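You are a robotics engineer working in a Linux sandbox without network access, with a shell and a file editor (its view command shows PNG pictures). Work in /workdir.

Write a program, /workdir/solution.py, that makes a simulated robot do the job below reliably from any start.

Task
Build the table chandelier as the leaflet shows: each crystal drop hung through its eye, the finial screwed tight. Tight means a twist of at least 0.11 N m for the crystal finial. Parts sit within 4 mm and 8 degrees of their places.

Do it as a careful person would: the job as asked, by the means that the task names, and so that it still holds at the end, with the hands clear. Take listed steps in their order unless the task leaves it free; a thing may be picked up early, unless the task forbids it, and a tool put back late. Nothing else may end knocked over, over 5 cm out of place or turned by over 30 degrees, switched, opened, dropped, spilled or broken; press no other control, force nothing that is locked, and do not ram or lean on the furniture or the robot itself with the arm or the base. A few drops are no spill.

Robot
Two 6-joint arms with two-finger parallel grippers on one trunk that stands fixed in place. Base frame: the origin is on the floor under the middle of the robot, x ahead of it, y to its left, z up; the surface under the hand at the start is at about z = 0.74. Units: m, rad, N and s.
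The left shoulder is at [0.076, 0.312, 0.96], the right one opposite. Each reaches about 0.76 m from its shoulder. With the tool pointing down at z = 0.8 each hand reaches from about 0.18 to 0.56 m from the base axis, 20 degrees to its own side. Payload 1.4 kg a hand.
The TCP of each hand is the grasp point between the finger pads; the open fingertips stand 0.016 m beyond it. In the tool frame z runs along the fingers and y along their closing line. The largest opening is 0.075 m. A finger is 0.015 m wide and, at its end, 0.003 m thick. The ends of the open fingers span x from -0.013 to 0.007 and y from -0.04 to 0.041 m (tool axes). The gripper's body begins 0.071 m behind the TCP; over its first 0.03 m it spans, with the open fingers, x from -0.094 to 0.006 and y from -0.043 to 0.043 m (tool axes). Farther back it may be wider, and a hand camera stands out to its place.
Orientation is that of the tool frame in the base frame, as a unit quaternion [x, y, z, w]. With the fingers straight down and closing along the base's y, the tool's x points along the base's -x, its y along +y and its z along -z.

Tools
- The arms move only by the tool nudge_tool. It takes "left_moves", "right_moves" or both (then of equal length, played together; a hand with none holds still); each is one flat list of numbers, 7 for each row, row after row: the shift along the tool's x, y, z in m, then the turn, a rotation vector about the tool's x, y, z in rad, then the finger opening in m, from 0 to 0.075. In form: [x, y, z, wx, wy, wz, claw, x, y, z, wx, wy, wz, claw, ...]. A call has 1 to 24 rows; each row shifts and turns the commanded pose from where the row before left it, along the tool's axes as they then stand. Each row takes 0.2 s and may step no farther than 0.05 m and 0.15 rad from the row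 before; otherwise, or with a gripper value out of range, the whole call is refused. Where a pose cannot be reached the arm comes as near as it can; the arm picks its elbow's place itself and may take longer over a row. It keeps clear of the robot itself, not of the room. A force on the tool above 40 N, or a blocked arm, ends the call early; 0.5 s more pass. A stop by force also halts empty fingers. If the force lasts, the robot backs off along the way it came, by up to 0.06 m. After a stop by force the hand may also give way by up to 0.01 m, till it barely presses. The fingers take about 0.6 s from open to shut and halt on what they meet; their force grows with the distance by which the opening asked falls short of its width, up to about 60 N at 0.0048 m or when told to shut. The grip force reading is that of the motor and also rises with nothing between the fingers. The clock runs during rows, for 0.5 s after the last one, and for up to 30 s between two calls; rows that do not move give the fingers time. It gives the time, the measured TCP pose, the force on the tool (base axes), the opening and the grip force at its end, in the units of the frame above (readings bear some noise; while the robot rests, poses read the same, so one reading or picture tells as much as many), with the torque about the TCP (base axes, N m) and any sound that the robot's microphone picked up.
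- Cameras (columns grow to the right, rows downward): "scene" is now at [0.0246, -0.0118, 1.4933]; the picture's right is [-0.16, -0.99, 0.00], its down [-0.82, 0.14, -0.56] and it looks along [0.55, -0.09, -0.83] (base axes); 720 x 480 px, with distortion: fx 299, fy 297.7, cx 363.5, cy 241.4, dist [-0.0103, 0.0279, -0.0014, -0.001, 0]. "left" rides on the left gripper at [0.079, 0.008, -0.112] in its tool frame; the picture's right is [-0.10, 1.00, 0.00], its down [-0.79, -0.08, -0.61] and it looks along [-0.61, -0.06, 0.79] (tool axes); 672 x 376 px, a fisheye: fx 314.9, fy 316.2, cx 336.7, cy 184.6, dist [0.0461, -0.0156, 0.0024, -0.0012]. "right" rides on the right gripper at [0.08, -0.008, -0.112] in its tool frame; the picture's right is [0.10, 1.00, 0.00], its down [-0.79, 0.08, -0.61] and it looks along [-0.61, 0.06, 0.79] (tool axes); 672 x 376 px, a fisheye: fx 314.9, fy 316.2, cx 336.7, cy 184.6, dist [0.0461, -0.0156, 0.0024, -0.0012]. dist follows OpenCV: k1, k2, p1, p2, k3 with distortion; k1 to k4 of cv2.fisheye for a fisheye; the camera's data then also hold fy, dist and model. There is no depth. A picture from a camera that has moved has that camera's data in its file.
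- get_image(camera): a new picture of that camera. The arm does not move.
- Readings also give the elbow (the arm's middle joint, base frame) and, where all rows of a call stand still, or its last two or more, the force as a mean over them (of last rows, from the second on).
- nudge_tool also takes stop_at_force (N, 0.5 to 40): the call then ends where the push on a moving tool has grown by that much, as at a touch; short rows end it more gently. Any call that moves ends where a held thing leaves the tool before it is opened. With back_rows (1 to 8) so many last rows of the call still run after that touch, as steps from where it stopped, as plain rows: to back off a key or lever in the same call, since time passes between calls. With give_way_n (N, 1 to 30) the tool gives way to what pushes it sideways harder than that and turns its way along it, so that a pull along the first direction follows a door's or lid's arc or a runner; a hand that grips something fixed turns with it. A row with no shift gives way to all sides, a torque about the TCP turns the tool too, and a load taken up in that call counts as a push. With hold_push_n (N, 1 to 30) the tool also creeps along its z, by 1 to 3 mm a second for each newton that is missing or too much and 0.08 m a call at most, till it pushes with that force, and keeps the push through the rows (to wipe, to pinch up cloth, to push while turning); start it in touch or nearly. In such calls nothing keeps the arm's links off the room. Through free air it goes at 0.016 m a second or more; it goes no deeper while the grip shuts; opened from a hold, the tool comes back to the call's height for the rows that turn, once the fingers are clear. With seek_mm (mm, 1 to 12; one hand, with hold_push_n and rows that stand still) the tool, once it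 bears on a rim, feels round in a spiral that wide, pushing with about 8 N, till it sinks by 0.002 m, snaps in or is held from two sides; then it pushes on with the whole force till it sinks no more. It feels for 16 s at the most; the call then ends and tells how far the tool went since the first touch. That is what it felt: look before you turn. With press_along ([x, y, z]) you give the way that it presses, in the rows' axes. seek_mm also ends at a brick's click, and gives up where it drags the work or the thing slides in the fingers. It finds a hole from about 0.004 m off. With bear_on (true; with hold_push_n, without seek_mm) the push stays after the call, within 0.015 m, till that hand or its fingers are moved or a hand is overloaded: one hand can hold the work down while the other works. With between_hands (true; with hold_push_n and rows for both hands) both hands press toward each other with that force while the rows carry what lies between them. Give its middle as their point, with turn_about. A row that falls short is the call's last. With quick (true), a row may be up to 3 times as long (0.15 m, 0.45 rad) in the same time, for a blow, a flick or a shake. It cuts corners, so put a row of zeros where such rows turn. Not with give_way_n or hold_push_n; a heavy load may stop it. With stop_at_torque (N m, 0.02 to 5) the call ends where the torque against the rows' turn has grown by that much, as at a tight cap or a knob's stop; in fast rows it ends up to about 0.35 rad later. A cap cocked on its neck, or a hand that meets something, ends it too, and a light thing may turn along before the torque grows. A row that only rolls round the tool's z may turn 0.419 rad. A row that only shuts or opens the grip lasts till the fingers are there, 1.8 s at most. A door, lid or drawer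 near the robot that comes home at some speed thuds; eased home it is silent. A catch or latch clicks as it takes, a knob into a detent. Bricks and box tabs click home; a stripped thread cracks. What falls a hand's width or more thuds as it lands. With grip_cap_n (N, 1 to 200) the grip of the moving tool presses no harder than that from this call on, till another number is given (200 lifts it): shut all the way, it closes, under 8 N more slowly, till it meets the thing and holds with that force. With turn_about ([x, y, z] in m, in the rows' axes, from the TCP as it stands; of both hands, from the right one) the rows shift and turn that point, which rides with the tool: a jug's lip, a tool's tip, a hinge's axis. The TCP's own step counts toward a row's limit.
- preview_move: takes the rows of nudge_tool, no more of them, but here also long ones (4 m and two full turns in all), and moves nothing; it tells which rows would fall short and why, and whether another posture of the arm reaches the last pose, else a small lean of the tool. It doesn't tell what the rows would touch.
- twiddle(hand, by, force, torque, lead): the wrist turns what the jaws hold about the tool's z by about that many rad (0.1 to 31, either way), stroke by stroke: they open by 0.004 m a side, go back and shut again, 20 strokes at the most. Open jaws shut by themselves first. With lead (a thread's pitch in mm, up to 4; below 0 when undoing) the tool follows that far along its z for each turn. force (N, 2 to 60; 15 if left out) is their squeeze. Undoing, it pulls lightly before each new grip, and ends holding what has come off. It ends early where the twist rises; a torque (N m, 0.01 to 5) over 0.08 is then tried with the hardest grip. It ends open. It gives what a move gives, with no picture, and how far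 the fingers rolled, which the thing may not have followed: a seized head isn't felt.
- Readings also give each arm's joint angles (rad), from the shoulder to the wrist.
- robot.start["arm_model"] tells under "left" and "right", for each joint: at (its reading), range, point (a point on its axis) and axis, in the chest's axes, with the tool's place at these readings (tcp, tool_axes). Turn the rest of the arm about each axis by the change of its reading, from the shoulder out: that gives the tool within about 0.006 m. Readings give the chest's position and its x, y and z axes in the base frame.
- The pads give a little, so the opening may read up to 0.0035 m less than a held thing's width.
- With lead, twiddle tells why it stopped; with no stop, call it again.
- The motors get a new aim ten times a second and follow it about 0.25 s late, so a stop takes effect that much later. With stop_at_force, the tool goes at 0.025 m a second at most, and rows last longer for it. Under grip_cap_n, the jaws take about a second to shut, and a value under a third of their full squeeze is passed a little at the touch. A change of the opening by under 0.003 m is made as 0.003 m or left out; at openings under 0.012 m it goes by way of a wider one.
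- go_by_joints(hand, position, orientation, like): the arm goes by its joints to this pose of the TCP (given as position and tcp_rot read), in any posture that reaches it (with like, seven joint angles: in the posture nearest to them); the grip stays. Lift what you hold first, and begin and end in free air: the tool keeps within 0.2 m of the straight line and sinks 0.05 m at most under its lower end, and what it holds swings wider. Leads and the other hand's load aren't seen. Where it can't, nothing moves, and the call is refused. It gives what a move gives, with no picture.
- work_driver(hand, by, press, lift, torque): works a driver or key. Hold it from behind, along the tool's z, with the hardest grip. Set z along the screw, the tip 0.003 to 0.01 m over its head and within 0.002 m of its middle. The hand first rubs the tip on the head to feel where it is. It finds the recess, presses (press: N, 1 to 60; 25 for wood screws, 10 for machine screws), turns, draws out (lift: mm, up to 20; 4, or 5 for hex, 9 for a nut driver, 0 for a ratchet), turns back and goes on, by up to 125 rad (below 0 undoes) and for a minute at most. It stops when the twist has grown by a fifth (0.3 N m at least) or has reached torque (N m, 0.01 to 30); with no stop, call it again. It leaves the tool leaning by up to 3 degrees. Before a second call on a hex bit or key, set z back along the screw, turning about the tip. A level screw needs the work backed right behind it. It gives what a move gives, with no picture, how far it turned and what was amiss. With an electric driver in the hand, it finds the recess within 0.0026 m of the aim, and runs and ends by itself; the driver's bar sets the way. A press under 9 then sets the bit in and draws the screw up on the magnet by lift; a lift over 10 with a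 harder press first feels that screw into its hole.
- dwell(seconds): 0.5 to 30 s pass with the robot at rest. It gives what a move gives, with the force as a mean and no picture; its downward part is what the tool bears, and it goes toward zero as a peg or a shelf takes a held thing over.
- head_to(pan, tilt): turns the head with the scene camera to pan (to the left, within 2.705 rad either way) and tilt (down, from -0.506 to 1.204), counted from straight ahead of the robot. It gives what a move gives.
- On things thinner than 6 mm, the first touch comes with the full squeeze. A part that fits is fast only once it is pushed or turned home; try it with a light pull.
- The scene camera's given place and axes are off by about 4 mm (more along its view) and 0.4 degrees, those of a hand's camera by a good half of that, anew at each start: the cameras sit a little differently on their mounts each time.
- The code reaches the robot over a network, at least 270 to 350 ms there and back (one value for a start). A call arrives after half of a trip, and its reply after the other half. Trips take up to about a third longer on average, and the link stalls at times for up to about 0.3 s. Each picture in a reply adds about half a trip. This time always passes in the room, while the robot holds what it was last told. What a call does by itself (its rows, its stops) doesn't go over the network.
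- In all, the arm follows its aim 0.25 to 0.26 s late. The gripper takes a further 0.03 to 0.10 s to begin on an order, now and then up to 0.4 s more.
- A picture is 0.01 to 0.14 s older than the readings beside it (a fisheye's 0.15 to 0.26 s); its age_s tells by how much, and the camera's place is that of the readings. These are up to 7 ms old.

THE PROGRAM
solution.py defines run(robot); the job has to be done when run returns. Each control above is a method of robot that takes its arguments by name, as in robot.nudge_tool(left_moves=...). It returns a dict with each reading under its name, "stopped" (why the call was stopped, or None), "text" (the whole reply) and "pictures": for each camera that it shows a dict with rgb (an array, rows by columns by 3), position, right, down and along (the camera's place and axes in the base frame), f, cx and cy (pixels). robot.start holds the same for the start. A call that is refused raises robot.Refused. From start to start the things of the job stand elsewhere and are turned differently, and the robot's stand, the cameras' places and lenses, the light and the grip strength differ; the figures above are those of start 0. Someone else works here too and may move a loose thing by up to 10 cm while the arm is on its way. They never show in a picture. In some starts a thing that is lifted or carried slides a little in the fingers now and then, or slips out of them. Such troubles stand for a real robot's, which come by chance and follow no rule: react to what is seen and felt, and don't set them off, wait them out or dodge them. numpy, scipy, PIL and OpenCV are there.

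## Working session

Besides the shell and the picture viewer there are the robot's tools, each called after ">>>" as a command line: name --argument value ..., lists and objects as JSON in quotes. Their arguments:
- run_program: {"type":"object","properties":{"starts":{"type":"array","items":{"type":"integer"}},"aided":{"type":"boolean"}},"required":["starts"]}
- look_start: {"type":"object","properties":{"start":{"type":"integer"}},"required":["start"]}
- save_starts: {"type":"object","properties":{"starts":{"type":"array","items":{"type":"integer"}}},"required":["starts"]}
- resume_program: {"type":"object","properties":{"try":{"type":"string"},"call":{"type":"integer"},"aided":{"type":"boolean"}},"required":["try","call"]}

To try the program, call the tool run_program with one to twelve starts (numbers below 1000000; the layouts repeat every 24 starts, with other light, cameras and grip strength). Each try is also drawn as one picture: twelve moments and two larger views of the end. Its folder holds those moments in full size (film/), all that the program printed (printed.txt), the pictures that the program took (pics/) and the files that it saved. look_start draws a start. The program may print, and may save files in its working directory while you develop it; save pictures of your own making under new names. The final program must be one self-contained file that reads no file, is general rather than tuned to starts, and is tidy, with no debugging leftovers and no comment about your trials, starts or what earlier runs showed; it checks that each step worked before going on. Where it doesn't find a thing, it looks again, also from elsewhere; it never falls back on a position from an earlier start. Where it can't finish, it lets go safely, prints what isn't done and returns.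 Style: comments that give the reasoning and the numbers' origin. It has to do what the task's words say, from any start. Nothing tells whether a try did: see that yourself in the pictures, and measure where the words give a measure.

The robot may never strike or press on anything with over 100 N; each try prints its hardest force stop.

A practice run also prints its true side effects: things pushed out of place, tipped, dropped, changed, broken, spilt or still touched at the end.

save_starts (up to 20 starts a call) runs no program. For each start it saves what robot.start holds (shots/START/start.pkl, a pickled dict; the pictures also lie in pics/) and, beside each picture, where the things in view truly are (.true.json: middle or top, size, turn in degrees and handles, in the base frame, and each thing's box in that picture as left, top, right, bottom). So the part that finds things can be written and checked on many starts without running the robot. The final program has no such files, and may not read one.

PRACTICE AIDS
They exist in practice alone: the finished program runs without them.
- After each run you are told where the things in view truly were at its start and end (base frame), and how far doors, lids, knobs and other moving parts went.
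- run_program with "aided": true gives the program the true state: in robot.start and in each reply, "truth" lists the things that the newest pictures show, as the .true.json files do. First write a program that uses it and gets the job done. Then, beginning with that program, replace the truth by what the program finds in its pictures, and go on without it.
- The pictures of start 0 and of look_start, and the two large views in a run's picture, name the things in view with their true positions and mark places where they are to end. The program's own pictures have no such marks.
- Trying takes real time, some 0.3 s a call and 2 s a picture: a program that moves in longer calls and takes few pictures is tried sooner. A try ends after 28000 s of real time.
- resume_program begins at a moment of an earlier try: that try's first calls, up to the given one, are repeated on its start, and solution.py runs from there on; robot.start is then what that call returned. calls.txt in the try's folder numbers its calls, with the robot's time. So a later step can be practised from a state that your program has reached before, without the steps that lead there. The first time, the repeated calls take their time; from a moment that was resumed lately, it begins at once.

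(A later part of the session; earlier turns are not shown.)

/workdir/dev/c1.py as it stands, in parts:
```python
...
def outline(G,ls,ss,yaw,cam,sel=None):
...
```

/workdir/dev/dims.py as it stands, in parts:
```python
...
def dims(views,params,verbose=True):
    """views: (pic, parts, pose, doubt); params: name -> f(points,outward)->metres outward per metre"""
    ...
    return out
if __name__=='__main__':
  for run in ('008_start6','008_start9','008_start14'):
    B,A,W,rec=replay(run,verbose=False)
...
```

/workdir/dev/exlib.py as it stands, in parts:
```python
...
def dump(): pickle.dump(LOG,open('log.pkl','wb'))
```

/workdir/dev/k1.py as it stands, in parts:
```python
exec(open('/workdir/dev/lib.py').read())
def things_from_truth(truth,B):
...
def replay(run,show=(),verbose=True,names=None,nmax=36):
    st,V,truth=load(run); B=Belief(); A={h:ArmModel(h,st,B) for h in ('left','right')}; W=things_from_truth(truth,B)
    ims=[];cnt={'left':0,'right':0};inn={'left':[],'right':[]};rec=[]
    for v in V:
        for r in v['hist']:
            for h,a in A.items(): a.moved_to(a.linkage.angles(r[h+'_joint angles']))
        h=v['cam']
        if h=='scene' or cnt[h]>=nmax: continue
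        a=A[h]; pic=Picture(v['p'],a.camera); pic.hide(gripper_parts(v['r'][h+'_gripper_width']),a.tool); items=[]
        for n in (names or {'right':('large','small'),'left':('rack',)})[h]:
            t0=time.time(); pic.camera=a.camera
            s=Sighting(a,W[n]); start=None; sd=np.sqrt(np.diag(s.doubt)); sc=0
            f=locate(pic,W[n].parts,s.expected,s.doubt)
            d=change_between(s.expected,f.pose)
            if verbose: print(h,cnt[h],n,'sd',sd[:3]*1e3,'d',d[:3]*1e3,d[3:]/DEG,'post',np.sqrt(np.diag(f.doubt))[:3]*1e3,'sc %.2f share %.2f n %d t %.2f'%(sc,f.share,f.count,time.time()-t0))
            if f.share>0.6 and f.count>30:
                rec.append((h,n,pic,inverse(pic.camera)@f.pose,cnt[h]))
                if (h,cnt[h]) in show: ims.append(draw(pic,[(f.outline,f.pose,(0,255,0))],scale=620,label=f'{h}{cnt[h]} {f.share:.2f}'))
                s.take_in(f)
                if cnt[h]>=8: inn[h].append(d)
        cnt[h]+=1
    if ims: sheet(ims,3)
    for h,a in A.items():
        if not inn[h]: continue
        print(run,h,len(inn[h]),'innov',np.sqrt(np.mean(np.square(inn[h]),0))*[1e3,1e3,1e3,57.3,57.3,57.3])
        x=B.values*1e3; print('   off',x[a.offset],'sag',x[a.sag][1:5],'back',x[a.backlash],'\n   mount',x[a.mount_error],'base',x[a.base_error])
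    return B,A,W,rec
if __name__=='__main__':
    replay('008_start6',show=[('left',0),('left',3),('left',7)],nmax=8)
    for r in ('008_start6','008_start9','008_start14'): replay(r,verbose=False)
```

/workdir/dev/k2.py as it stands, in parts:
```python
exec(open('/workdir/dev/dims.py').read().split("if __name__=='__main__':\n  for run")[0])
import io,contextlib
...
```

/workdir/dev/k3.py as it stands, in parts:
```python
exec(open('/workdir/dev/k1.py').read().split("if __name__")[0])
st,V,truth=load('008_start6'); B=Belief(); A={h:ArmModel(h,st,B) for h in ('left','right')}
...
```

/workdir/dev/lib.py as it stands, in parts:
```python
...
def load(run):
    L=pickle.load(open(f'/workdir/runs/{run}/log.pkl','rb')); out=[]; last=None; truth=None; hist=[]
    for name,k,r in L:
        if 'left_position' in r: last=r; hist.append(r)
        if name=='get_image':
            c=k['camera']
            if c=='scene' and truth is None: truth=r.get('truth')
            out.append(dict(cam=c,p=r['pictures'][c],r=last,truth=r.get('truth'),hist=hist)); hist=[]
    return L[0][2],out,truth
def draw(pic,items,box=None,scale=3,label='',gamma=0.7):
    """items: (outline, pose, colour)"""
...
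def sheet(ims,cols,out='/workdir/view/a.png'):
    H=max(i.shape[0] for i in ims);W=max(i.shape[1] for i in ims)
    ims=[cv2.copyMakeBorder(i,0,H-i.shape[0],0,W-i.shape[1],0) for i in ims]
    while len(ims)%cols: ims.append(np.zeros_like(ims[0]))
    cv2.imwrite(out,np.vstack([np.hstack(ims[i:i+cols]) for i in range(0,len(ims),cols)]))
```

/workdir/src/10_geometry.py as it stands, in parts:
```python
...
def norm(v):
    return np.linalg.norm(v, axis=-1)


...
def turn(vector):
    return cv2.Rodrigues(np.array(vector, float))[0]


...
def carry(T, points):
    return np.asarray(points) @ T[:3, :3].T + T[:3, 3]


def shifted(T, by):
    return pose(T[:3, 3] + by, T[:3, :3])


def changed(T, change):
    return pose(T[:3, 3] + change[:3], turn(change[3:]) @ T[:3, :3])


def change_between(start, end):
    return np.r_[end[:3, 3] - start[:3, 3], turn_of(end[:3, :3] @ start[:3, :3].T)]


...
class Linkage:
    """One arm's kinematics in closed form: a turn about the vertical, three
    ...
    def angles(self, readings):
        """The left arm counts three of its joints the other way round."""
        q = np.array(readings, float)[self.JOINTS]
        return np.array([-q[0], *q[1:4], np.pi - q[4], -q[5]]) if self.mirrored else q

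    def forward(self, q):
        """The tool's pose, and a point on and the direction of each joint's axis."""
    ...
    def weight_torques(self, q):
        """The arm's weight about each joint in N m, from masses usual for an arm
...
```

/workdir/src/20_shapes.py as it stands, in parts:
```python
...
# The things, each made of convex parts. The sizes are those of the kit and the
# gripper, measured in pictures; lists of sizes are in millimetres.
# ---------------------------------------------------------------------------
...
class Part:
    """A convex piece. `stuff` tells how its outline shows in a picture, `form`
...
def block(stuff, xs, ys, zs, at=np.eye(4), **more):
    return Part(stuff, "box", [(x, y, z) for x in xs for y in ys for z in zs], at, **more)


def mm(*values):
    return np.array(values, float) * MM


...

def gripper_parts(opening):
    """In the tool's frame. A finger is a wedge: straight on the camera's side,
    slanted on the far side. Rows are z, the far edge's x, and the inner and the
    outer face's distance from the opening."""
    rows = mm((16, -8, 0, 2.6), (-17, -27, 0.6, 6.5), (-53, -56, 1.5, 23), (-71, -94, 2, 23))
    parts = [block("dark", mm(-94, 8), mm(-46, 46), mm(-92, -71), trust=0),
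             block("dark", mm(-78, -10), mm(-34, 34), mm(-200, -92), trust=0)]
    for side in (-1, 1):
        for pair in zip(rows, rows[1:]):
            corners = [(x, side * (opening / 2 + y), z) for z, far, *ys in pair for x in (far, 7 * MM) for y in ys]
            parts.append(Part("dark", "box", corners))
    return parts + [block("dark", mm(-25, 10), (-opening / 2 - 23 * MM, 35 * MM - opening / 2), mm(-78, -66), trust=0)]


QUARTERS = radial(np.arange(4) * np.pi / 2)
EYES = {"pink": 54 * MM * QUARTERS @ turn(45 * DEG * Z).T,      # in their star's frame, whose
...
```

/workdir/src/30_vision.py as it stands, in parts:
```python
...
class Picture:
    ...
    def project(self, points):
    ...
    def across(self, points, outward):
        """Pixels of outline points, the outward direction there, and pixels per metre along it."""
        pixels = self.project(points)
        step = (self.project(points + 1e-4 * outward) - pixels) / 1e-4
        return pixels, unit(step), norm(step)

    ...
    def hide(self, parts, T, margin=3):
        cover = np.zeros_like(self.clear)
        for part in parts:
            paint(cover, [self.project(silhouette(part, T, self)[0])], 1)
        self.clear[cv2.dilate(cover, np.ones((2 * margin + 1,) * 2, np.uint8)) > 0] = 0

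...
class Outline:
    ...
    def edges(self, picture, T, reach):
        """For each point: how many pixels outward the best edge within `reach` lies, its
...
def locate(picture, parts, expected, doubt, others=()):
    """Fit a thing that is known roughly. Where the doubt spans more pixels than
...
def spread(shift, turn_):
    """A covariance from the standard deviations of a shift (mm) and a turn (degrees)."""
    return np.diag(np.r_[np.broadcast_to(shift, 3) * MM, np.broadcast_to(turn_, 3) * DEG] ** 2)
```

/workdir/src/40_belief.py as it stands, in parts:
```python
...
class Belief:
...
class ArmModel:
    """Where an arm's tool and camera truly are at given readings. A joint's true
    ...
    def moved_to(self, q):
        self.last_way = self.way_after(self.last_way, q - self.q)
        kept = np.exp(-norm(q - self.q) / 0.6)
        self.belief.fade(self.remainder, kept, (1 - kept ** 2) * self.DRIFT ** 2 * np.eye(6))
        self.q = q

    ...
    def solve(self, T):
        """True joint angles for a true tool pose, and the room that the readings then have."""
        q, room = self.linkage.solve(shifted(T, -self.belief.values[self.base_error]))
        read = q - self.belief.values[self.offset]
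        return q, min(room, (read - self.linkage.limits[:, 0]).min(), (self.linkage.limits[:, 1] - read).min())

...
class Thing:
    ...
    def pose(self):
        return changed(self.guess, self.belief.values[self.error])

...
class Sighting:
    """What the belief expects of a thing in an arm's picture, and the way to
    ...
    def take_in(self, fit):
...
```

View /workdir/view/a.png

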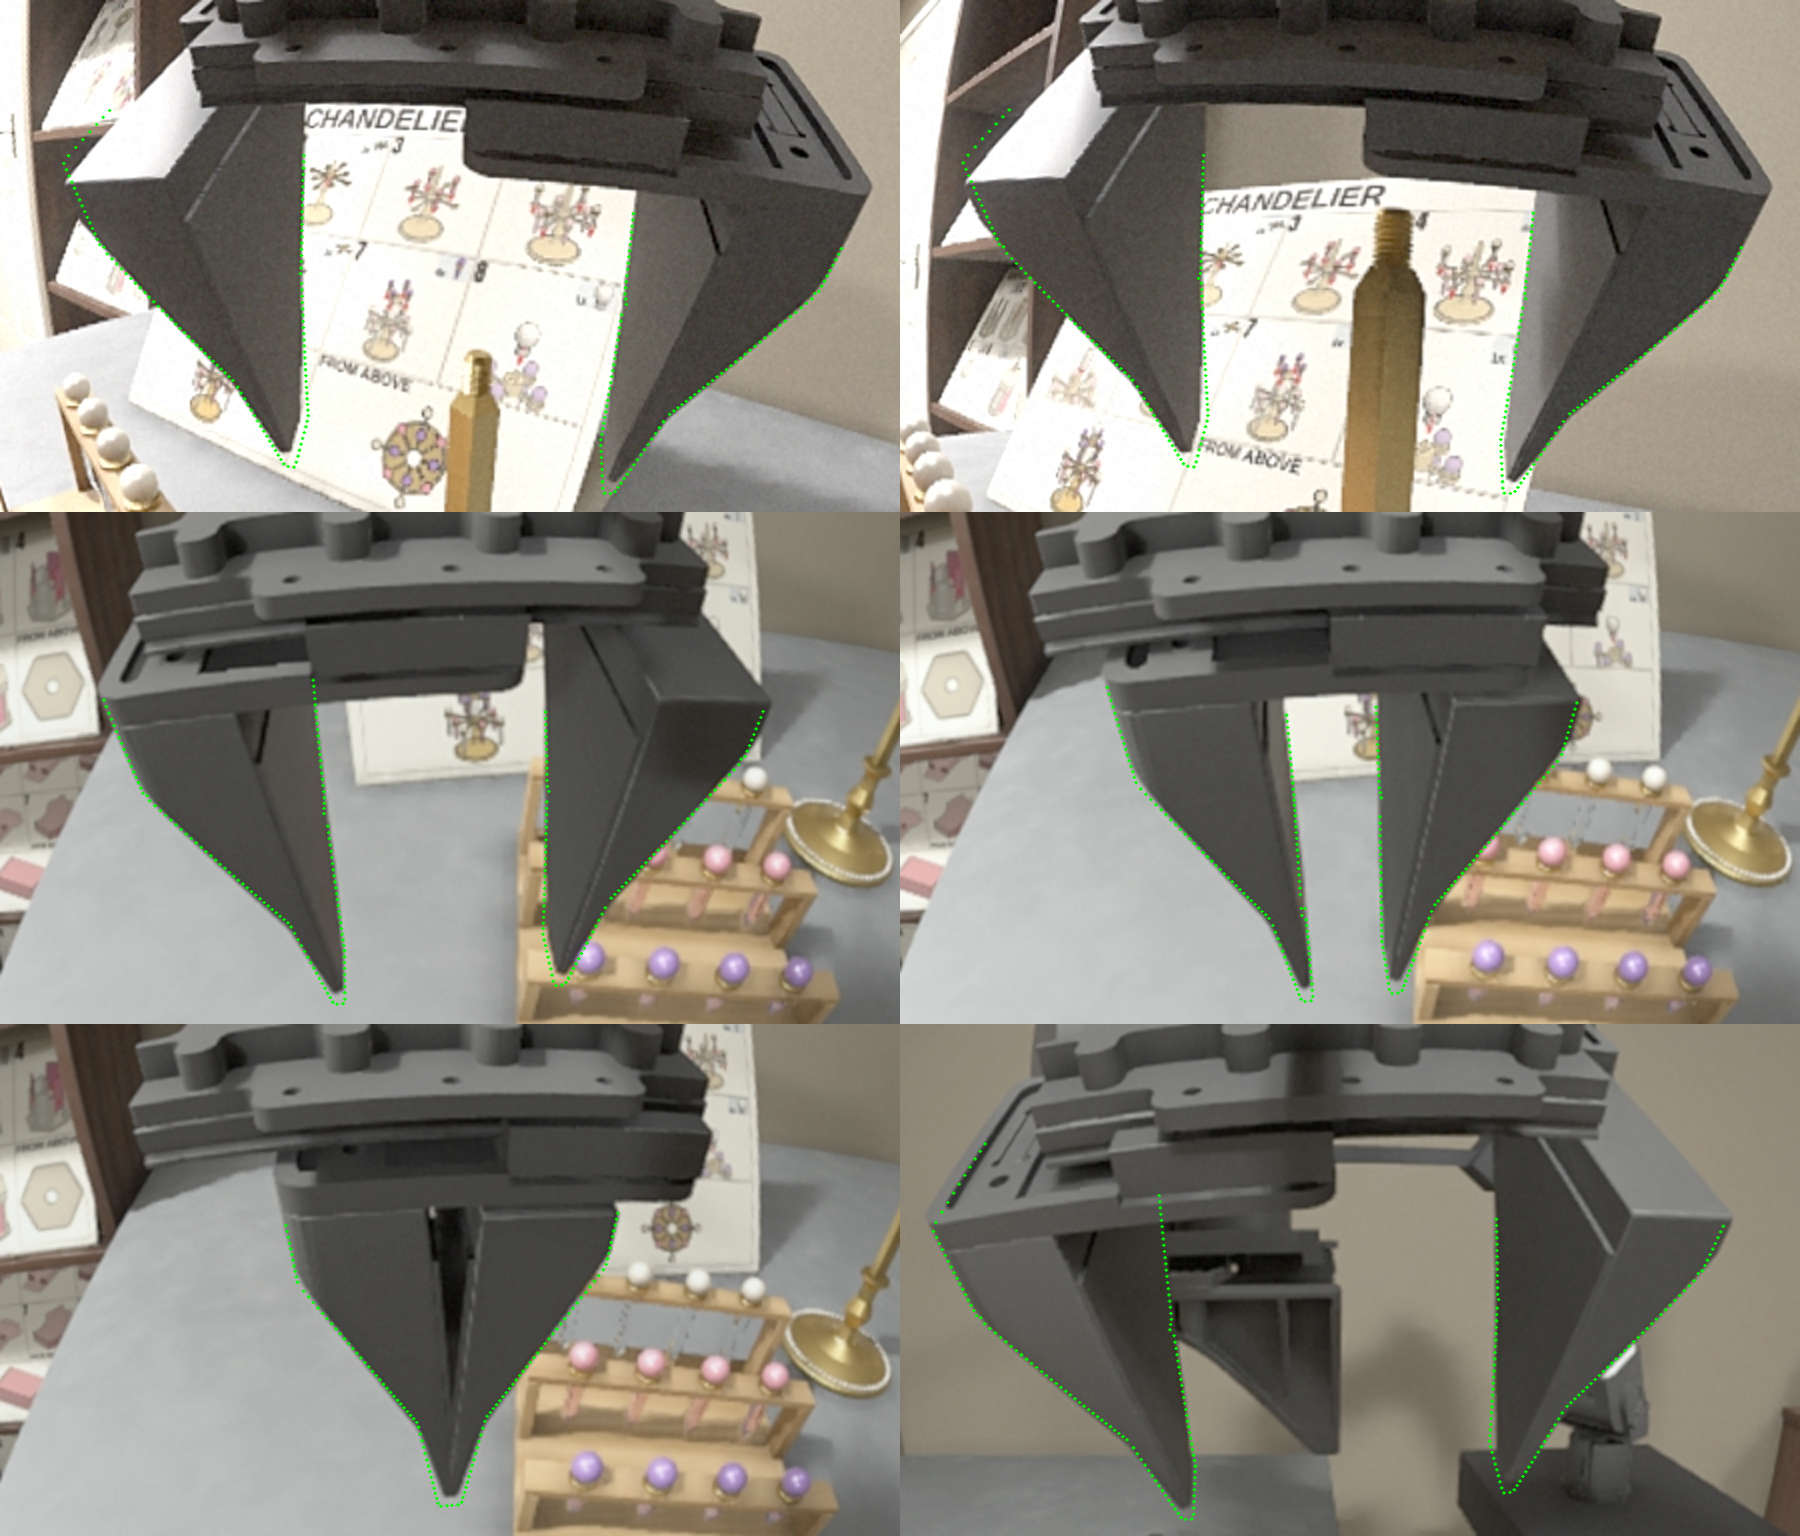

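```bash
cd /workdir; cat > dev/k4.py <<'E'
exec(open('/workdir/dev/k1.py').read().split("if __name__")[0])
from scipy.optimize import least_squares
from scipy.sparse import lil_matrix
G=np.array([[13,-6,0.1,1.8],[-17,-27,0.6,6.5],[-53,-56,1.5,23]],float)
def fingers(G,opening):
    rows=G*MM; parts=[]
    for side in (-1,1):
        for pair in zip(rows,rows[1:]):
            parts.append(Part("dark","box",[(x,side*(opening/2+y),z) for z,far,*ys in pair for x in (far,7*MM) for y in ys]))
    return parts
D=[]
for run in sorted(os.listdir('/workdir/runs')):
    if run[:3] not in('006','007','008'): continue
    st,V,_=load(run); B=Belief(); A={h:ArmModel(h,st,B) for h in ('left','right')}
    for h in A:
        vs=[v for v in V if v['cam']==h]
        vs=[v for v in vs if 0.01<v['r'][h+'_gripper_width']<0.07]+[dict(p=st['pictures'][h],r=st)]+(vs[:1] if run[:3]!='008' else [])
        for v in vs: D.append((run.split('_')[1]+h,v['p'],A[h].nominal_mount,v['r'][h+'_gripper_width']))
keys=sorted({d[0] for d in D}); M=np.zeros((len(keys),6))
for it in range(3):
    obs=[]
    for key,p,mount,w in D:
        pic=Picture(p,mount); pic.clear[300:]=0; k=keys.index(key)
        f=locate(pic,fingers(G,w),changed(np.eye(4),M[k]),spread(2.5 if it==0 else 1,0.2))
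        off,stg,sl,iv=f.outline.edges(pic,f.pose,2.5); P,N=f.outline.at(f.pose); uv,n,_=pic.across(P,N); ok=iv&(stg>0.1)&(f.outline.points[:,2]>-0.048)
        if it==0: M[k]=change_between(np.eye(4),f.pose)
        pic.rgb=pic.measures=pic.fields=pic.clear=None
        if f.share>0.5: obs.append((k,pic,w,(uv+off[:,None]*n)[ok],np.sign(f.outline.points[ok,1])))
    def res(x):
        g=G+x[:12].reshape(3,4); m=x[12:].reshape(-1,6)*1e-3; out=[]
        for k,pic,w,e,sd in obs:
            T=changed(np.eye(4),m[k]); r=np.zeros(len(e))
            for s in (-1,1):
                V=np.array([(g[2,1],g[2,2],g[2,0]),(g[1,1],g[1,2],g[1,0]),(g[0,1],g[0,2],g[0,0]),(7,g[0,2],g[0,0]),(7,g[0,3],g[0,0]),(7,g[1,3],g[1,0]),(7,g[2,3],g[2,0])])*MM
                V[:,1]=s*(V[:,1]+w/2); V=np.vstack([np.linspace(a,b,4)[:-1] for a,b in zip(V,V[1:])]+[V[-1:]])
                u=pic.project(carry(T,V)); a,b=u[:-1],u[1:]; q=e[sd==s][:,None]-a; d=b-a
                t=np.clip((q*d).sum(2)/(d*d).sum(1),0,1); dist=norm(q-t[...,None]*d); j=dist.argmin(1); i=np.arange(len(j))
                r[sd==s]=dist[i,j]*np.sign(d[j,0]*q[i,j,1]-d[j,1]*q[i,j,0])
            out.append(r)
        return out
    x=np.r_[np.zeros(12),M.ravel()*1e3]; prior=np.r_[np.tile([5,8,1,2],3),np.tile([2,2,2,4,4,4],len(keys))]
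    for gn in range(3):
        r0=res(x); n=len(x); H=np.diag(1/prior**2); b=-x/prior**2; Js=[]
        for j in range(18):
            dx=np.zeros(n)
            if j<12: dx[j]=0.01
            else: dx[j::6][:]=0.01
            Js.append([(a-c)/0.01 for a,c in zip(res(x+dx),r0)])
        for i,(k,*_) in enumerate(obs):
            J=np.array([Js[j][i] for j in range(18)]).T; w=1/(1+(r0[i]/0.7)**2)**2/0.33**2/6; idx=np.r_[0:12,12+6*k:18+6*k]
            H[np.ix_(idx,idx)]+=J.T@(w[:,None]*J); b[idx]-=J.T@(w*r0[i])
        x+=np.linalg.solve(H,b)
    G=G+x[:12].reshape(3,4); M=x[12:].reshape(-1,6)*1e-3
    print(len(obs),len(D),'mad',np.median(np.abs(np.concatenate(r0))),G.tolist().__repr__()[:0],'\n',G)
    for h in ('left','right'):
        m=M[[h in k for k in keys]]*1e3; print(h,m.mean(0),m.std(0))
for k,m in zip(keys,M):
    if k.rstrip('leftrigh') in('start6','start9','start14'): print(k,m*1e3)
E
time python dev/k4.py
```

```text
120 120 mad 0.18061569184314474  
 [[ 15.5   -5.67   0.22   2.38]
 [-11.94 -28.02   0.79   7.28]
 [-47.6  -61.31   3.43  22.17]]
left [ 0.05  0.47 -0.39 -0.16 -0.11  0.66] [1.46 1.47 1.8  2.42 1.96 1.73]
right [-1.05 -0.72  0.47  0.38 -0.14 -0.72] [1.97 1.36 2.12 1.91 1.54 1.37]
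120 120 mad 0.17697260914264776  
 [[ 15.22  -5.46   0.15   2.58]
 [-11.58 -27.77   0.79   7.34]
 [-47.88 -62.22   3.64  22.46]]
left [-0.11  0.47 -0.42 -0.29 -0.15  0.86] [1.46 1.48 1.84 2.44 1.99 1.7 ]
right [-1.17 -0.7   0.41  0.59  0.   -0.45] [1.97 1.35 2.15 2.05 1.51 1.34]
120 120 mad 0.17560697661562621  
 [[ 15.12  -5.54   0.14   2.6 ]
 [-11.54 -27.7    0.78   7.31]
 [-48.67 -63.24   3.75  22.76]]
left [-0.1   0.48 -0.43 -0.18 -0.49  1.11] [1.46 1.47 1.83 2.41 1.93 1.7 ]
right [-1.16 -0.7   0.41  0.57 -0.06 -0.5 ] [1.96 1.35 2.15 2.03 1.68 1.33]
start14left [-1.01 -1.02  2.33  6.52 -0.76  3.47]
start14right [-1.28 -0.58  1.42  3.11 -1.82  0.13]
start6left [ 0.34 -0.43  1.07 -0.31 -1.85  4.47]
start6right [-0.42 -0.89  0.86  2.31  1.33  2.16]
start9left [ 0.85  0.89 -3.41  2.62  1.57  2.92]
start9right [ 2.21  0.83 -1.1  -1.16  0.55  1.86]
real	0m22.575s
user	0m22.324s
sys	0m0.341s
```

```bash
cd /workdir; python - <<'E'
s=open('src/20_shapes.py').read()
a=s.index("def gripper_parts"); b=s.index("QUARTERS =")
s=s[:a]+'''# A finger is a wedge, straight on the camera's side (x = 7) and slanted on the far
# side. Each row: z, the far edge's x, and how far the inner and the outer face lie
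# beyond the opening.
FINGER = mm((15.1, -5.5, 0.14, 2.6), (-11.5, -27.7, 0.8, 7.3), (-48.7, -63.2, 3.75, 22.8), (-71, -94, 4, 24))


def gripper_parts(opening, side):
    """In the tool's frame; the left gripper (side 1) is the right one mirrored."""
    parts = [block("dark", mm(-94, 8), mm(-46, 46), mm(-92, -71), trust=0),
             block("dark", mm(-78, -10), mm(-34, 34), mm(-200, -92), trust=0),
             block("dark", mm(-25, 10), side * (opening / 2 + mm(24, -35)), mm(-78, -64), trust=0)]
    for sign in (-1, 1):
        for k in range(3):
            corners = [(x, sign * (opening / 2 + y), z) for z, far, *ys in FINGER[k:k + 2] for x in (far, 7 * MM) for y in ys]
            parts.append(Part("dark", "box", corners, trust=float(k < 2)))
    return parts


'''+s[b:]
open('src/20_shapes.py','w').write(s)
s=open('dev/k1.py').read()
s=s.replace("""a=A[h]; pic=Picture(v['p'],a.camera); pic.hide(gripper_parts(v['r'][h+'_gripper_width']),a.tool); items=[]""",
"""a=A[h]; pic=Picture(v['p'],a.camera); gp=gripper_parts(v['r'][h+'_gripper_width'],a.side); items=[]
        if cnt[h]<2:
            s=Sighting(a,None); f=locate(pic,gp,s.expected,s.doubt)
            if f.share>0.6: s.take_in(f)
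            pic=Picture(v['p'],a.camera)
        pic.hide(gp,a.tool)""")
s=s.replace("replay('008_start6',show=[('left',0),('left',3),('left',7)],nmax=8)","pass")
open('dev/k1.py','w').write(s)
E
python dev/k1.py
cat > dev/k5.py <<'E'
exec(open('/workdir/dev/dims.py').read().split("if __name__=='__main__':\n  for run")[0])
import io,contextlib
ims=[]
for run in ('008_start6','008_start9','008_start14'):
    with contextlib.redirect_stdout(io.StringIO()): B,A,W,rec=replay(run,verbose=False,names={'right':('large','small'),'left':()})
    st,V,truth=load(run); a=A['right']; views=[]
    for v in V[-8:-4]:
        for r in v['hist']: a.moved_to(a.linkage.angles(r['right_joint angles']))
        pic=Picture(v['p'],a.camera); pic.hide(gripper_parts(0.075,-1),a.tool)
        s=Sighting(a,W['foot']); f=locate(pic,W['foot'].parts,s.expected,s.doubt); print(f.share,f.count,change_between(s.expected,f.pose)*1e3)
        if run!='008_start14': ims.append(draw(pic,[(f.outline,f.pose,(0,255,0))],scale=560))
        views.append((pic,W['foot'].parts,f.pose,s.doubt))
        if f.share>0.5: s.take_in(f)
sheet(ims,8)
E
python dev/k5.py
```

```text
008_start6 left 28 innov [1.12 1.35 0.72 0.1  0.15 0.13]
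   off [ 5.24 -0.26 -6.96 79.67 10.11  0.62] sag [ -0.6    2.09   4.89 -13.3 ] back [ 2.07  2.37  1.11 -0.02  0.38  0.25] 
   mount [ 0.49  0.38 -0.73 -4.69  1.22 -2.02] base [16.54 -1.09 -5.04]
008_start6 right 55 innov [0.42 0.63 0.41 0.05 0.06 0.06]
   off [ 1.15 -5.11 -2.63 18.46  2.05 37.6 ] sag [ 0.59  1.58  4.66 -6.08] back [1.09 1.81 0.35 0.72 0.82 1.34] 
   mount [ 0.65 -0.51 -0.6  -4.71  2.03 -0.53] base [ 4.78 -1.09 -1.77]
008_start9 left 28 innov [0.75 1.02 0.51 0.07 0.1  0.12]
   off [ 3.08 -5.18  4.75  7.49  6.4  15.13] sag [ 0.31  0.6   5.83 -0.4 ] back [1.52 1.37 0.48 0.13 1.   1.1 ] 
   mount [-1.33 -1.96  3.08 -6.07  4.34  0.93] base [ 3.57 -0.83 -0.04]
008_start9 right 53 innov [1.02 0.78 1.06 0.09 0.21 0.07]
   off [  2.02 -11.53   2.16  36.14  22.35 -13.3 ] sag [ 1.    0.48  8.73 -5.16] back [ 1.58  1.92 -0.09  0.11  2.05  1.59] 
   mount [-0.44  0.58  1.78 -6.55 -3.97 -0.93] base [ 9.43  2.46 -5.18]
008_start14 left 28 innov [0.6  1.2  0.52 0.08 0.09 0.12]
   off [ -7.42 -14.79  10.26  -3.18 -23.22 -26.8 ] sag [0.8  0.41 5.32 4.27] back [1.74 1.47 0.77 0.67 1.4  1.4 ] 
   mount [-0.22  0.27 -2.63 -4.29  7.97  0.94] base [ 1.7  -0.08 -0.33]
008_start14 right 49 innov [0.53 0.88 0.6  0.08 0.14 0.07]
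   off [ 15.19  -5.16 -22.53  52.24  35.27 -78.08] sag [0.76 3.22 5.   1.04] back [ 1.69  1.45 -0.01  0.75  1.47  1.95] 
   mount [ 0.96 -0.56 -2.07 -6.21 -1.59  3.16] base [10.05  2.37 -6.15]
0.53125 51 [-6.56 -0.27 -2.28 -2.33  5.88 13.01]
0.40993788819875776 66 [-1.05 -1.63 -3.36 -4.4   5.73 -2.91]
0.2777777777777778 30 [-1.29 -2.81 -4.41 -4.73  9.36 -7.02]
0.5952380952380952 75 [ 3.26  0.41  2.35  3.93 -4.68 -0.07]
0.6363636363636364 56 [-1.23  2.3   1.49  1.26 -2.9   5.04]
0.576271186440678 34 [ 1.03 -1.66 -1.94 -1.61  2.83  4.03]
0.5294117647058824 36 [ 1.98 -0.7  -1.32 -1.01  0.96  7.48]
0.7285714285714285 51 [-1.95  0.88 -0.29  1.11  1.53  1.06]
0.6145833333333334 59 [ -3.5   -0.22  -1.83  -2.18   4.04 -34.06]
0.4430379746835443 70 [ -2.85  -1.93  -3.32  -4.12   6.43 -41.86]
0.673469387755102 66 [ -3.99  -1.79  -5.82  -5.98  12.17 -47.26]
0.7916666666666666 114 [  3.89   2.32   3.74   7.72  -6.4  -23.81]
```

View /workdir/view/a.png

```text
read_image /workdir/view/a.png failed: ret.returncode=1, ret.stderr=b'convert: the picture is 4480x560 pixels; each side may be at most 4096\n'
```

```bash
cd /workdir; sed -i 's/rec.append((h,n,pic,inverse(pic.camera)@f.pose,cnt\[h\]))/rec.append((h,n,pic,inverse(pic.camera)@f.pose,cnt[h])); f0=Fit(pic,W[n].parts,f.pose,spread(10,3),reaches=(2,1.5,1.5)); MEAS.append((run,h,n,a.q.copy(),a.last_way.copy(),inverse(pic.camera)@f0.pose,f0.doubt,W[n].guess,a.linkage,a.nominal_mount,a.side))/; 1a MEAS=[]' dev/k1.py
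cat > dev/k6.py <<'E'
exec(open('/workdir/dev/k1.py').read().split("if __name__")[0])
import io,contextlib
for run in ('008_start6','008_start9','008_start14'):
    with contextlib.redirect_stdout(io.StringIO()): replay(run,verbose=False,names={'right':('large',),'left':('rack',)})
pickle.dump([m[:8]+(m[8].__dict__,)+m[9:] for m in MEAS],open('/workdir/dev/meas.pkl','wb'))
E
python dev/k6.py
cat > dev/k7.py <<'E'
exec(open('/workdir/dev/lib.py').read())
from scipy.optimize import least_squares
M=pickle.load(open(sys.argv[1] if len(sys.argv)>1 else '/workdir/dev/meas.pkl','rb'))
PR=dict(off=np.full(6,.05),sag=np.array([1e-5,.003,.003,.015,.015,1e-5]),back=np.full(6,.002),mount=np.r_[mm(2,2,2),[.01]*3],base=mm(20,20,20),obj=np.r_[mm(.5,.5,.3),1e-4,1e-4,.02],
  links=mm(10,10,10,10),tilt=np.array([.01,.01]),gain=np.full(6,.02),sin=np.full(12,.02),side=mm(10),scale=np.array([.01]),tcp=mm(10,10,10),sgn=np.full(6,.01))
def go(ms,keys,show):
    idx={};n=0
    for k in keys: idx[k]=slice(n,n+len(PR[k])); n+=len(PR[k])
    sd=np.concatenate([PR[k] for k in keys]); lk=Linkage.__new__(Linkage); lk.__dict__.update(ms[0][8]); L0=lk.links.copy()
    taus=[lk.weight_torques(m[3]) for m in ms]
    def res(x,raw=False):
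        g=lambda k:x[idx[k]] if k in idx else np.zeros(len(PR[k])); out=[]
        lk.links=L0*(1+g('links')/abs(L0)); mt=pose(g('tcp'))@ms[0][9]@pose(g('mount')[:3],turn(g('mount')[3:])); W=changed(ms[0][7],g('obj'))
        for m,tau in zip(ms,taus):
            q=m[3]; q=q+g('off')+g('sag')*tau-g('back')*m[4]+g('gain')*(q-[0,.5,1.7,1,1.57,0])+g('sin')[:6]*np.sin(q)+g('sin')[6:]*np.cos(q)+g('sgn')*np.tanh(tau/0.05)
            T,pts,ax=lk.forward(q); T=shifted(T,g('side')*ax[1]); T=pose(lk.base+g('base'),turn(np.r_[g('tilt'),0]))@shifted(T,-lk.base)
            rel=m[5].copy(); rel[:3,3]*=1+g('scale'); d=change_between(W,T@mt@rel)
            J=np.c_[np.cross(ax,W[:3,3]-pts),ax].T; C=m[6]+0.0008**2*J@J.T+spread(.1,.02)
            out.append(d if raw else np.linalg.solve(np.linalg.cholesky(C),d))
        return np.array(out) if raw else np.r_[np.concatenate(out),x/sd]
    o=least_squares(res,np.zeros(n),x_scale=sd,loss='soft_l1',f_scale=2,max_nfev=8); r=res(o.x,True)
    print('   ',keys[6:],'cost %.0f'%(2*o.cost),r.std(0)*1e3,{k:(o.x[idx[k]]*1e3).round(1).tolist() for k in show if k in idx})
base=['off','sag','back','mount','base','obj']
for key in sorted({m[:2] for m in M}):
    ms=[m for m in M if m[:2]==key][1:]; print(key,len(ms)*6)
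    go(ms,base,base[:5])
    for extra in (['links'],['tilt'],['gain'],['sin'],['side'],['scale'],['sgn']): go(ms,base+extra,extra)
E
time python dev/k7.py
```

```text
('008_start14', 'left') 210
    [] cost 432 [1.01 1.16 0.46 3.85 3.96 2.99] {'off': [3.0, -2.9, 3.1, -1.0, -23.8, -21.1], 'sag': [-0.0, -0.2, 0.1, 1.7, 0.3, 0.0], 'back': [0.1, 0.0, -0.1, 0.1, -0.0, 0.0], 'mount': [0.3, 0.1, -0.1, -0.7, 3.5, 0.4], 'base': [-1.5, -3.8, 1.0]}
    ['links'] cost 349 [0.96 1.19 0.53 3.98 4.08 3.  ] {'links': [-0.1, 1.2, 0.2, -1.1]}
    ['tilt'] cost 433 [1.01 1.16 0.47 3.84 3.97 2.99] {'tilt': [0.5, -0.1]}
    ['gain'] cost 392 [0.95 1.15 0.51 3.87 4.3  3.1 ] {'gain': [0.9, 0.1, 2.5, -1.8, -0.6, -1.7]}
    ['sin'] cost 259 [0.69 1.02 0.45 3.63 4.03 2.75] {'sin': [2.1, 0.6, 0.7, -1.1, -2.9, -0.7, -1.3, 0.0, -3.1, 1.6, 1.2, -1.9]}
    ['side'] cost 370 [0.99 1.2  0.49 4.03 4.17 3.  ] {'side': [-1.9]}
    ['scale'] cost 428 [1.   1.16 0.46 3.83 3.96 2.99] {'scale': [-0.6]}
    ['sgn'] cost 421 [1.   1.13 0.46 3.93 3.94 2.96] {'sgn': [-0.0, -0.1, 0.1, 0.3, 0.7, 0.0]}
('008_start14', 'right') 210
    [] cost 401 [0.95 1.5  1.13 3.12 4.59 2.82] {'off': [21.9, 9.1, 10.4, 24.4, 36.8, -62.8], 'sag': [0.0, -0.2, 0.3, 2.0, 0.1, 0.0], 'back': [0.1, 0.2, -0.1, 0.0, 0.0, 0.1], 'mount': [0.1, 0.1, -0.1, -1.0, 1.2, -2.6], 'base': [9.2, 0.3, 1.9]}
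    ['links'] cost 742 [1.08 1.27 1.34 3.96 5.5  2.79] {'links': [0.9, 1.3, 1.0, -1.3]}
    ['tilt'] cost 387 [0.93 1.51 1.08 3.18 4.62 2.83] {'tilt': [-2.4, -0.2]}
    ['gain'] cost 369 [1.01 1.29 1.12 3.13 4.97 2.43] {'gain': [2.2, -1.8, 1.9, -0.4, 0.7, -2.6]}
    ['sin'] cost 591 [1.09 1.49 1.27 3.71 6.14 2.79] {'sin': [1.0, -0.8, 0.8, 2.0, 5.0, -3.3, 3.1, 1.8, -1.9, 2.1, -1.2, -4.1]}
    ['side'] cost 435 [1.05 1.48 1.15 3.17 4.71 2.81] {'side': [-1.1]}
    ['scale'] cost 397 [0.95 1.48 1.13 3.13 4.61 2.82] {'scale': [-0.5]}
    ['sgn'] cost 375 [0.85 1.38 1.12 3.16 4.86 2.81] {'sgn': [-0.0, 0.4, 0.4, 2.0, 0.4, 0.0]}
('008_start6', 'left') 210
    [] cost 208 [0.78 0.79 0.5  3.11 4.   2.58] {'off': [-0.6, -2.3, 6.9, 80.0, 15.1, 13.9], 'sag': [-0.0, -0.5, 0.4, 5.0, 3.8, -0.0], 'back': [1.3, 0.4, -0.1, 0.0, -0.2, 0.2], 'mount': [0.7, 1.2, 0.4, -1.7, 1.7, -0.6], 'base': [19.5, 2.4, -3.2]}
    ['links'] cost 204 [0.72 0.8  0.5  3.15 3.74 2.56] {'links': [1.8, -0.5, -0.1, -1.6]}
    ['tilt'] cost 196 [0.8  0.77 0.46 3.08 4.05 2.42] {'tilt': [-3.3, 1.9]}
    ['gain'] cost 174 [0.58 0.8  0.44 3.21 3.39 2.5 ] {'gain': [1.6, 4.9, -7.8, -4.5, -2.5, 0.7]}
    ['sin'] cost 180 [0.61 0.77 0.47 3.24 3.72 2.45] {'sin': [0.4, -1.2, 1.1, 11.4, 4.6, 1.4, -1.4, 0.2, 2.3, 5.1, 4.3, -2.3]}
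    ['side'] cost 208 [0.78 0.79 0.49 3.1  3.98 2.57] {'side': [-0.4]}
    ['scale'] cost 206 [0.76 0.78 0.48 3.1  4.09 2.58] {'scale': [1.9]}
    ['sgn'] cost 194 [0.67 0.82 0.49 3.24 3.53 2.63] {'sgn': [-0.0, -0.2, 0.4, 3.8, 1.2, -0.4]}
('008_start6', 'right') 210
    [] cost 145 [0.71 0.92 0.69 2.96 3.63 2.31] {'off': [1.6, -8.7, 3.4, 18.4, 3.0, 33.7], 'sag': [-0.0, 0.9, 0.6, 5.6, -7.1, 0.0], 'back': [1.1, 1.5, 0.4, 0.7, 0.5, 1.0], 'mount': [0.4, 1.0, -1.6, -4.3, 2.8, 2.2], 'base': [5.3, -1.1, -3.5]}
    ['links'] cost 142 [0.7  0.9  0.69 3.01 3.59 2.31] {'links': [-0.5, 1.9, 0.9, 0.8]}
    ['tilt'] cost 140 [0.7  0.96 0.7  2.91 3.58 2.33] {'tilt': [1.2, -7.0]}
    ['gain'] cost 149 [0.74 0.9  0.67 2.96 3.65 2.15] {'gain': [3.2, 1.3, 3.3, 2.5, 3.9, 0.2]}
    ['sin'] cost 162 [0.73 0.95 0.68 3.05 3.82 2.16] {'sin': [2.0, 1.6, 1.4, 2.2, -1.6, -0.9, -0.1, 1.1, -2.3, 1.8, -3.4, 0.3]}
    ['side'] cost 145 [0.67 0.93 0.69 2.98 3.66 2.3 ] {'side': [0.4]}
    ['scale'] cost 143 [0.7  0.89 0.68 3.01 3.57 2.31] {'scale': [-4.1]}
    ['sgn'] cost 139 [0.72 0.88 0.66 2.9  3.59 2.29] {'sgn': [-0.0, -0.2, 0.2, 1.8, 0.4, 0.6]}
('008_start9', 'left') 210
    [] cost 195 [0.67 0.67 0.48 2.65 4.22 2.56] {'off': [1.8, -5.3, 2.8, 10.8, 6.1, 9.1], 'sag': [0.0, 0.2, 0.6, 1.5, -6.5, -0.0], 'back': [1.5, 1.3, 0.3, 0.1, 0.3, 0.5], 'mount': [-0.6, 0.5, 2.1, -4.2, 2.1, 4.7], 'base': [3.4, -0.7, -3.3]}
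    ['links'] cost 350 [0.83 1.06 0.76 2.99 4.83 2.81] {'links': [-0.9, -0.5, -0.7, 0.2]}
    ['tilt'] cost 170 [0.64 0.65 0.42 2.77 4.25 2.49] {'tilt': [6.4, -3.7]}
    ['gain'] cost 188 [0.55 0.68 0.48 2.65 3.92 2.45] {'gain': [3.0, -0.6, -3.9, -0.8, 5.1, 0.7]}
    ['sin'] cost 183 [0.55 0.65 0.48 2.78 3.84 2.42] {'sin': [4.2, -0.9, -0.9, 1.3, 5.2, 1.3, -2.4, 2.1, 3.7, 1.8, -6.1, -2.0]}
    ['side'] cost 188 [0.63 0.68 0.47 2.65 4.17 2.59] {'side': [-1.6]}
    ['scale'] cost 192 [0.63 0.68 0.49 2.55 4.21 2.53] {'scale': [2.9]}
    ['sgn'] cost 187 [0.62 0.64 0.46 2.66 4.03 2.54] {'sgn': [-0.0, -0.1, 0.2, 3.0, -0.4, -1.6]}
('008_start9', 'right') 210
    [] cost 181 [0.5  0.82 0.7  3.   4.38 2.76] {'off': [-4.4, -19.3, 9.6, 42.2, 22.3, -17.5], 'sag': [-0.0, 1.4, -1.3, 7.6, -11.1, 0.0], 'back': [1.9, 2.0, 0.7, 0.7, 1.3, 0.9], 'mount': [-0.4, 3.6, -0.6, -5.4, -2.6, -1.7], 'base': [10.0, 4.6, -10.6]}
    ['links'] cost 179 [0.5  0.82 0.7  2.95 4.4  2.75] {'links': [0.9, 1.2, -0.8, -0.4]}
    ['tilt'] cost 142 [0.44 0.79 0.61 2.08 4.26 2.  ] {'tilt': [-7.6, -9.6]}
    ['gain'] cost 198 [0.57 0.86 0.73 3.44 4.36 2.78] {'gain': [0.6, 2.9, 2.3, -2.7, 0.9, -0.1]}
    ['sin'] cost 391 [0.96 1.15 0.95 3.14 4.52 2.84] {'sin': [-2.3, -0.2, 1.7, 1.7, 3.1, -3.3, -0.0, 1.8, -3.5, 2.3, -2.5, -2.1]}
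    ['side'] cost 176 [0.47 0.82 0.72 3.03 4.48 2.73] {'side': [1.5]}
    ['scale'] cost 180 [0.48 0.82 0.7  2.99 4.42 2.75] {'scale': [-2.6]}
    ['sgn'] cost 174 [0.49 0.8  0.68 3.18 4.23 2.7 ] {'sgn': [0.0, -0.5, 0.2, 2.6, 1.3, 0.9]}
real	1m46.810s
user	1m50.417s
sys	0m0.043s
```

```bash
cd /workdir; python - <<'E'
s=open('dev/k7.py').read()
a=s.index("    o=least_squares"); b=s.index("base=['off'")
s=s[:a]+'''    x=np.zeros(n)
    for it in range(4):
        r=res(x)
        if it<2: J=np.array([(res(x+1e-6*e)-r)/1e-6 for e in np.eye(n)]).T
        w=np.ones(len(r)) if it<2 else 1/np.sqrt(1+(r/2)**2); w[-n:]=1
        x-=np.linalg.solve(J.T@(w[:,None]*J),J.T@(w*r))
    r=res(x); cost=np.sum(8*(np.sqrt(1+(r/2)**2)-1)); r=res(x,True)
    q0=Q0[ms[0][:2]]; d=lk.forward(q0+x[idx['off']]+x[idx['sag']]*lk.weight_torques(q0))[0][:3,3]+x[idx['base']]-lk.forward(q0)[0][:3,3]
    print('   ',keys[6:],'cost %.0f'%cost,r.std(0)[:3]*1e3,{k:(x[idx[k]]*1e3).round(1).tolist() for k in show if k in idx},d*1e3 if len(keys)==6 else '')
Q0={}
for run in {m[0] for m in M}:
    st=load(run)[0]
    for h in ('left','right'): Q0[run,h]=Linkage(st['arm_model'][h],np.zeros(3)).angles(st[h+'_joint angles'])
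'''+s[b:]
s=s.replace("(['links'],['tilt'],['gain'],['sin'],['side'],['scale'],['sgn'])","(['links'],['tilt'],['gain'],['side'],['scale'],['sgn'])")
open('dev/k7.py','w').write(s)
E
time python dev/k7.py
```

```text
('008_start14', 'left') 210
    [] cost 163 [0.57 0.76 0.36] {'off': [-4.4, -12.8, 5.5, 2.0, -23.0, -32.1], 'sag': [0.0, 0.6, 0.4, 0.8, -1.1, -0.0], 'back': [1.9, 1.2, 0.6, 1.0, 1.1, 1.1], 'mount': [0.1, 2.5, -3.5, -3.3, 7.2, 3.6], 'base': [1.0, -1.4, -3.8]} [-1.51 -0.36 -2.69]
    ['links'] cost 158 [0.57 0.77 0.34] {'links': [0.0, 0.3, -0.4, -4.1]} 
    ['tilt'] cost 156 [0.57 0.77 0.34] {'tilt': [-2.2, -11.8]} 
    ['gain'] cost 158 [0.54 0.78 0.36] {'gain': [4.7, -6.0, 0.5, 1.3, 6.3, 0.2]} 
    ['side'] cost 163 [0.56 0.77 0.36] {'side': [-0.2]} 
    ['scale'] cost 163 [0.57 0.76 0.36] {'scale': [0.0]} 
    ['sgn'] cost 160 [0.51 0.76 0.36] {'sgn': [0.0, -0.5, 0.4, 1.8, 1.1, -2.4]} 
('008_start14', 'right') 210
    [] cost 187 [0.51 1.02 0.78] {'off': [18.0, -14.2, -18.8, 56.0, 36.1, -75.5], 'sag': [0.0, 1.3, 2.3, 6.9, -3.8, 0.0], 'back': [1.7, 1.3, 0.3, 1.0, 1.0, 1.6], 'mount': [0.1, 1.9, -3.7, -5.0, 3.0, -1.7], 'base': [10.9, 0.9, -10.7]} [  2.85 -11.27  -6.37]
    ['links'] cost 176 [0.51 0.95 0.76] {'links': [4.1, 1.6, -0.7, -3.9]} 
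    ['tilt'] cost 170 [0.49 1.06 0.78] {'tilt': [-6.4, -0.6]} 
    ['gain'] cost 173 [0.53 0.92 0.77] {'gain': [6.8, -6.1, 6.1, 5.9, 8.1, -0.3]} 
    ['side'] cost 186 [0.48 1.03 0.79] {'side': [0.6]} 
    ['scale'] cost 180 [0.49 0.96 0.79] {'scale': [-8.0]} 
    ['sgn'] cost 181 [0.52 1.02 0.75] {'sgn': [0.0, -0.5, -0.5, 1.4, 1.4, -1.2]} 
('008_start6', 'left') 210
    [] cost 181 [0.65 0.79 0.5 ] {'off': [0.7, -15.8, 8.2, 84.2, 15.5, 15.2], 'sag': [0.0, 0.5, 0.7, 4.6, 3.6, -0.0], 'back': [1.9, 1.6, 0.6, 0.3, 0.4, 0.7], 'mount': [0.7, 2.8, -1.1, -0.6, 1.4, -0.8], 'base': [21.4, 1.7, -6.6]} [-1.84  3.72 -1.52]
    ['links'] cost 171 [0.58 0.79 0.44] {'links': [2.6, -1.9, -1.4, -0.4]} 
    ['tilt'] cost 166 [0.65 0.74 0.47] {'tilt': [-6.1, -3.0]} 
    ['gain'] cost 169 [0.59 0.77 0.43] {'gain': [0.7, 2.2, -7.0, -4.6, 1.0, 0.6]} 
    ['side'] cost 181 [0.65 0.79 0.5 ] {'side': [-0.2]} 
    ['scale'] cost 175 [0.63 0.79 0.44] {'scale': [5.0]} 
    ['sgn'] cost 172 [0.59 0.81 0.48] {'sgn': [0.0, -0.5, 0.4, 2.6, 0.5, -1.5]} 
('008_start6', 'right') 210
    [] cost 142 [0.69 0.89 0.68] {'off': [2.2, -10.8, 2.3, 20.5, 3.0, 33.8], 'sag': [0.0, 1.0, 0.7, 4.0, -13.4, 0.0], 'back': [1.2, 1.6, 0.5, 0.9, 0.8, 1.2], 'mount': [0.4, 2.1, -2.5, -3.5, 2.9, 2.2], 'base': [5.5, -1.4, -5.5]} [ 0.84 -4.19 -4.88]
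    ['links'] cost 140 [0.68 0.89 0.68] {'links': [-1.6, 1.6, 1.1, 2.3]} 
    ['tilt'] cost 135 [0.67 0.96 0.69] {'tilt': [1.8, -12.7]} 
    ['gain'] cost 137 [0.71 0.85 0.64] {'gain': [2.3, -9.5, 4.4, 4.7, 8.7, -0.2]} 
    ['side'] cost 142 [0.66 0.89 0.67] {'side': [0.3]} 
    ['scale'] cost 141 [0.69 0.87 0.67] {'scale': [-3.2]} 
    ['sgn'] cost 137 [0.71 0.86 0.65] {'sgn': [0.0, -0.3, 0.2, 1.6, 0.6, 0.7]} 
('008_start9', 'left') 210
    [] cost 193 [0.66 0.67 0.49] {'off': [2.7, -4.5, -2.9, 10.3, 6.2, 9.3], 'sag': [0.0, 0.2, 1.6, 1.8, -5.6, -0.0], 'back': [1.6, 1.6, 0.5, 0.2, 0.6, 0.7], 'mount': [-0.6, 0.2, 2.4, -4.3, 2.1, 4.6], 'base': [3.1, -1.0, -2.7]} [-0.46 -0.2  -2.28]
    ['links'] cost 191 [0.61 0.67 0.48] {'links': [0.2, -1.1, -0.2, -0.9]} 
    ['tilt'] cost 168 [0.64 0.65 0.44] {'tilt': [5.9, -6.7]} 
    ['gain'] cost 185 [0.55 0.67 0.48] {'gain': [4.5, -2.3, -2.9, 1.4, 5.9, 1.0]} 
    ['side'] cost 186 [0.63 0.68 0.48] {'side': [-1.6]} 
    ['scale'] cost 192 [0.63 0.67 0.49] {'scale': [2.4]} 
    ['sgn'] cost 184 [0.62 0.64 0.47] {'sgn': [0.0, -0.1, -0.1, 2.7, -0.0, -4.6]} 
('008_start9', 'right') 210
    [] cost 180 [0.49 0.82 0.69] {'off': [-3.2, -19.2, 12.4, 42.9, 22.4, -17.4], 'sag': [0.0, 1.3, -2.1, 7.3, -13.7, 0.0], 'back': [1.9, 1.9, 0.6, 0.7, 1.4, 0.9], 'mount': [-0.4, 3.9, -0.8, -5.3, -2.6, -1.7], 'base': [10.1, 4.1, -11.2]} [ 5.64 -7.75 -7.97]
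    ['links'] cost 178 [0.5  0.83 0.69] {'links': [1.2, 1.0, -1.3, -0.6]} 
    ['tilt'] cost 140 [0.41 0.78 0.59] {'tilt': [-6.9, -10.4]} 
    ['gain'] cost 175 [0.49 0.8  0.7 ] {'gain': [1.5, -8.4, 1.0, -7.0, 8.7, -0.1]} 
    ['side'] cost 174 [0.45 0.82 0.71] {'side': [1.4]} 
    ['scale'] cost 180 [0.48 0.82 0.7 ] {'scale': [-1.8]} 
    ['sgn'] cost 166 [0.45 0.79 0.65] {'sgn': [0.0, -0.6, 0.4, 2.4, 1.6, -0.1]} 
real	0m26.136s
user	0m26.113s
sys	0m0.172s
```

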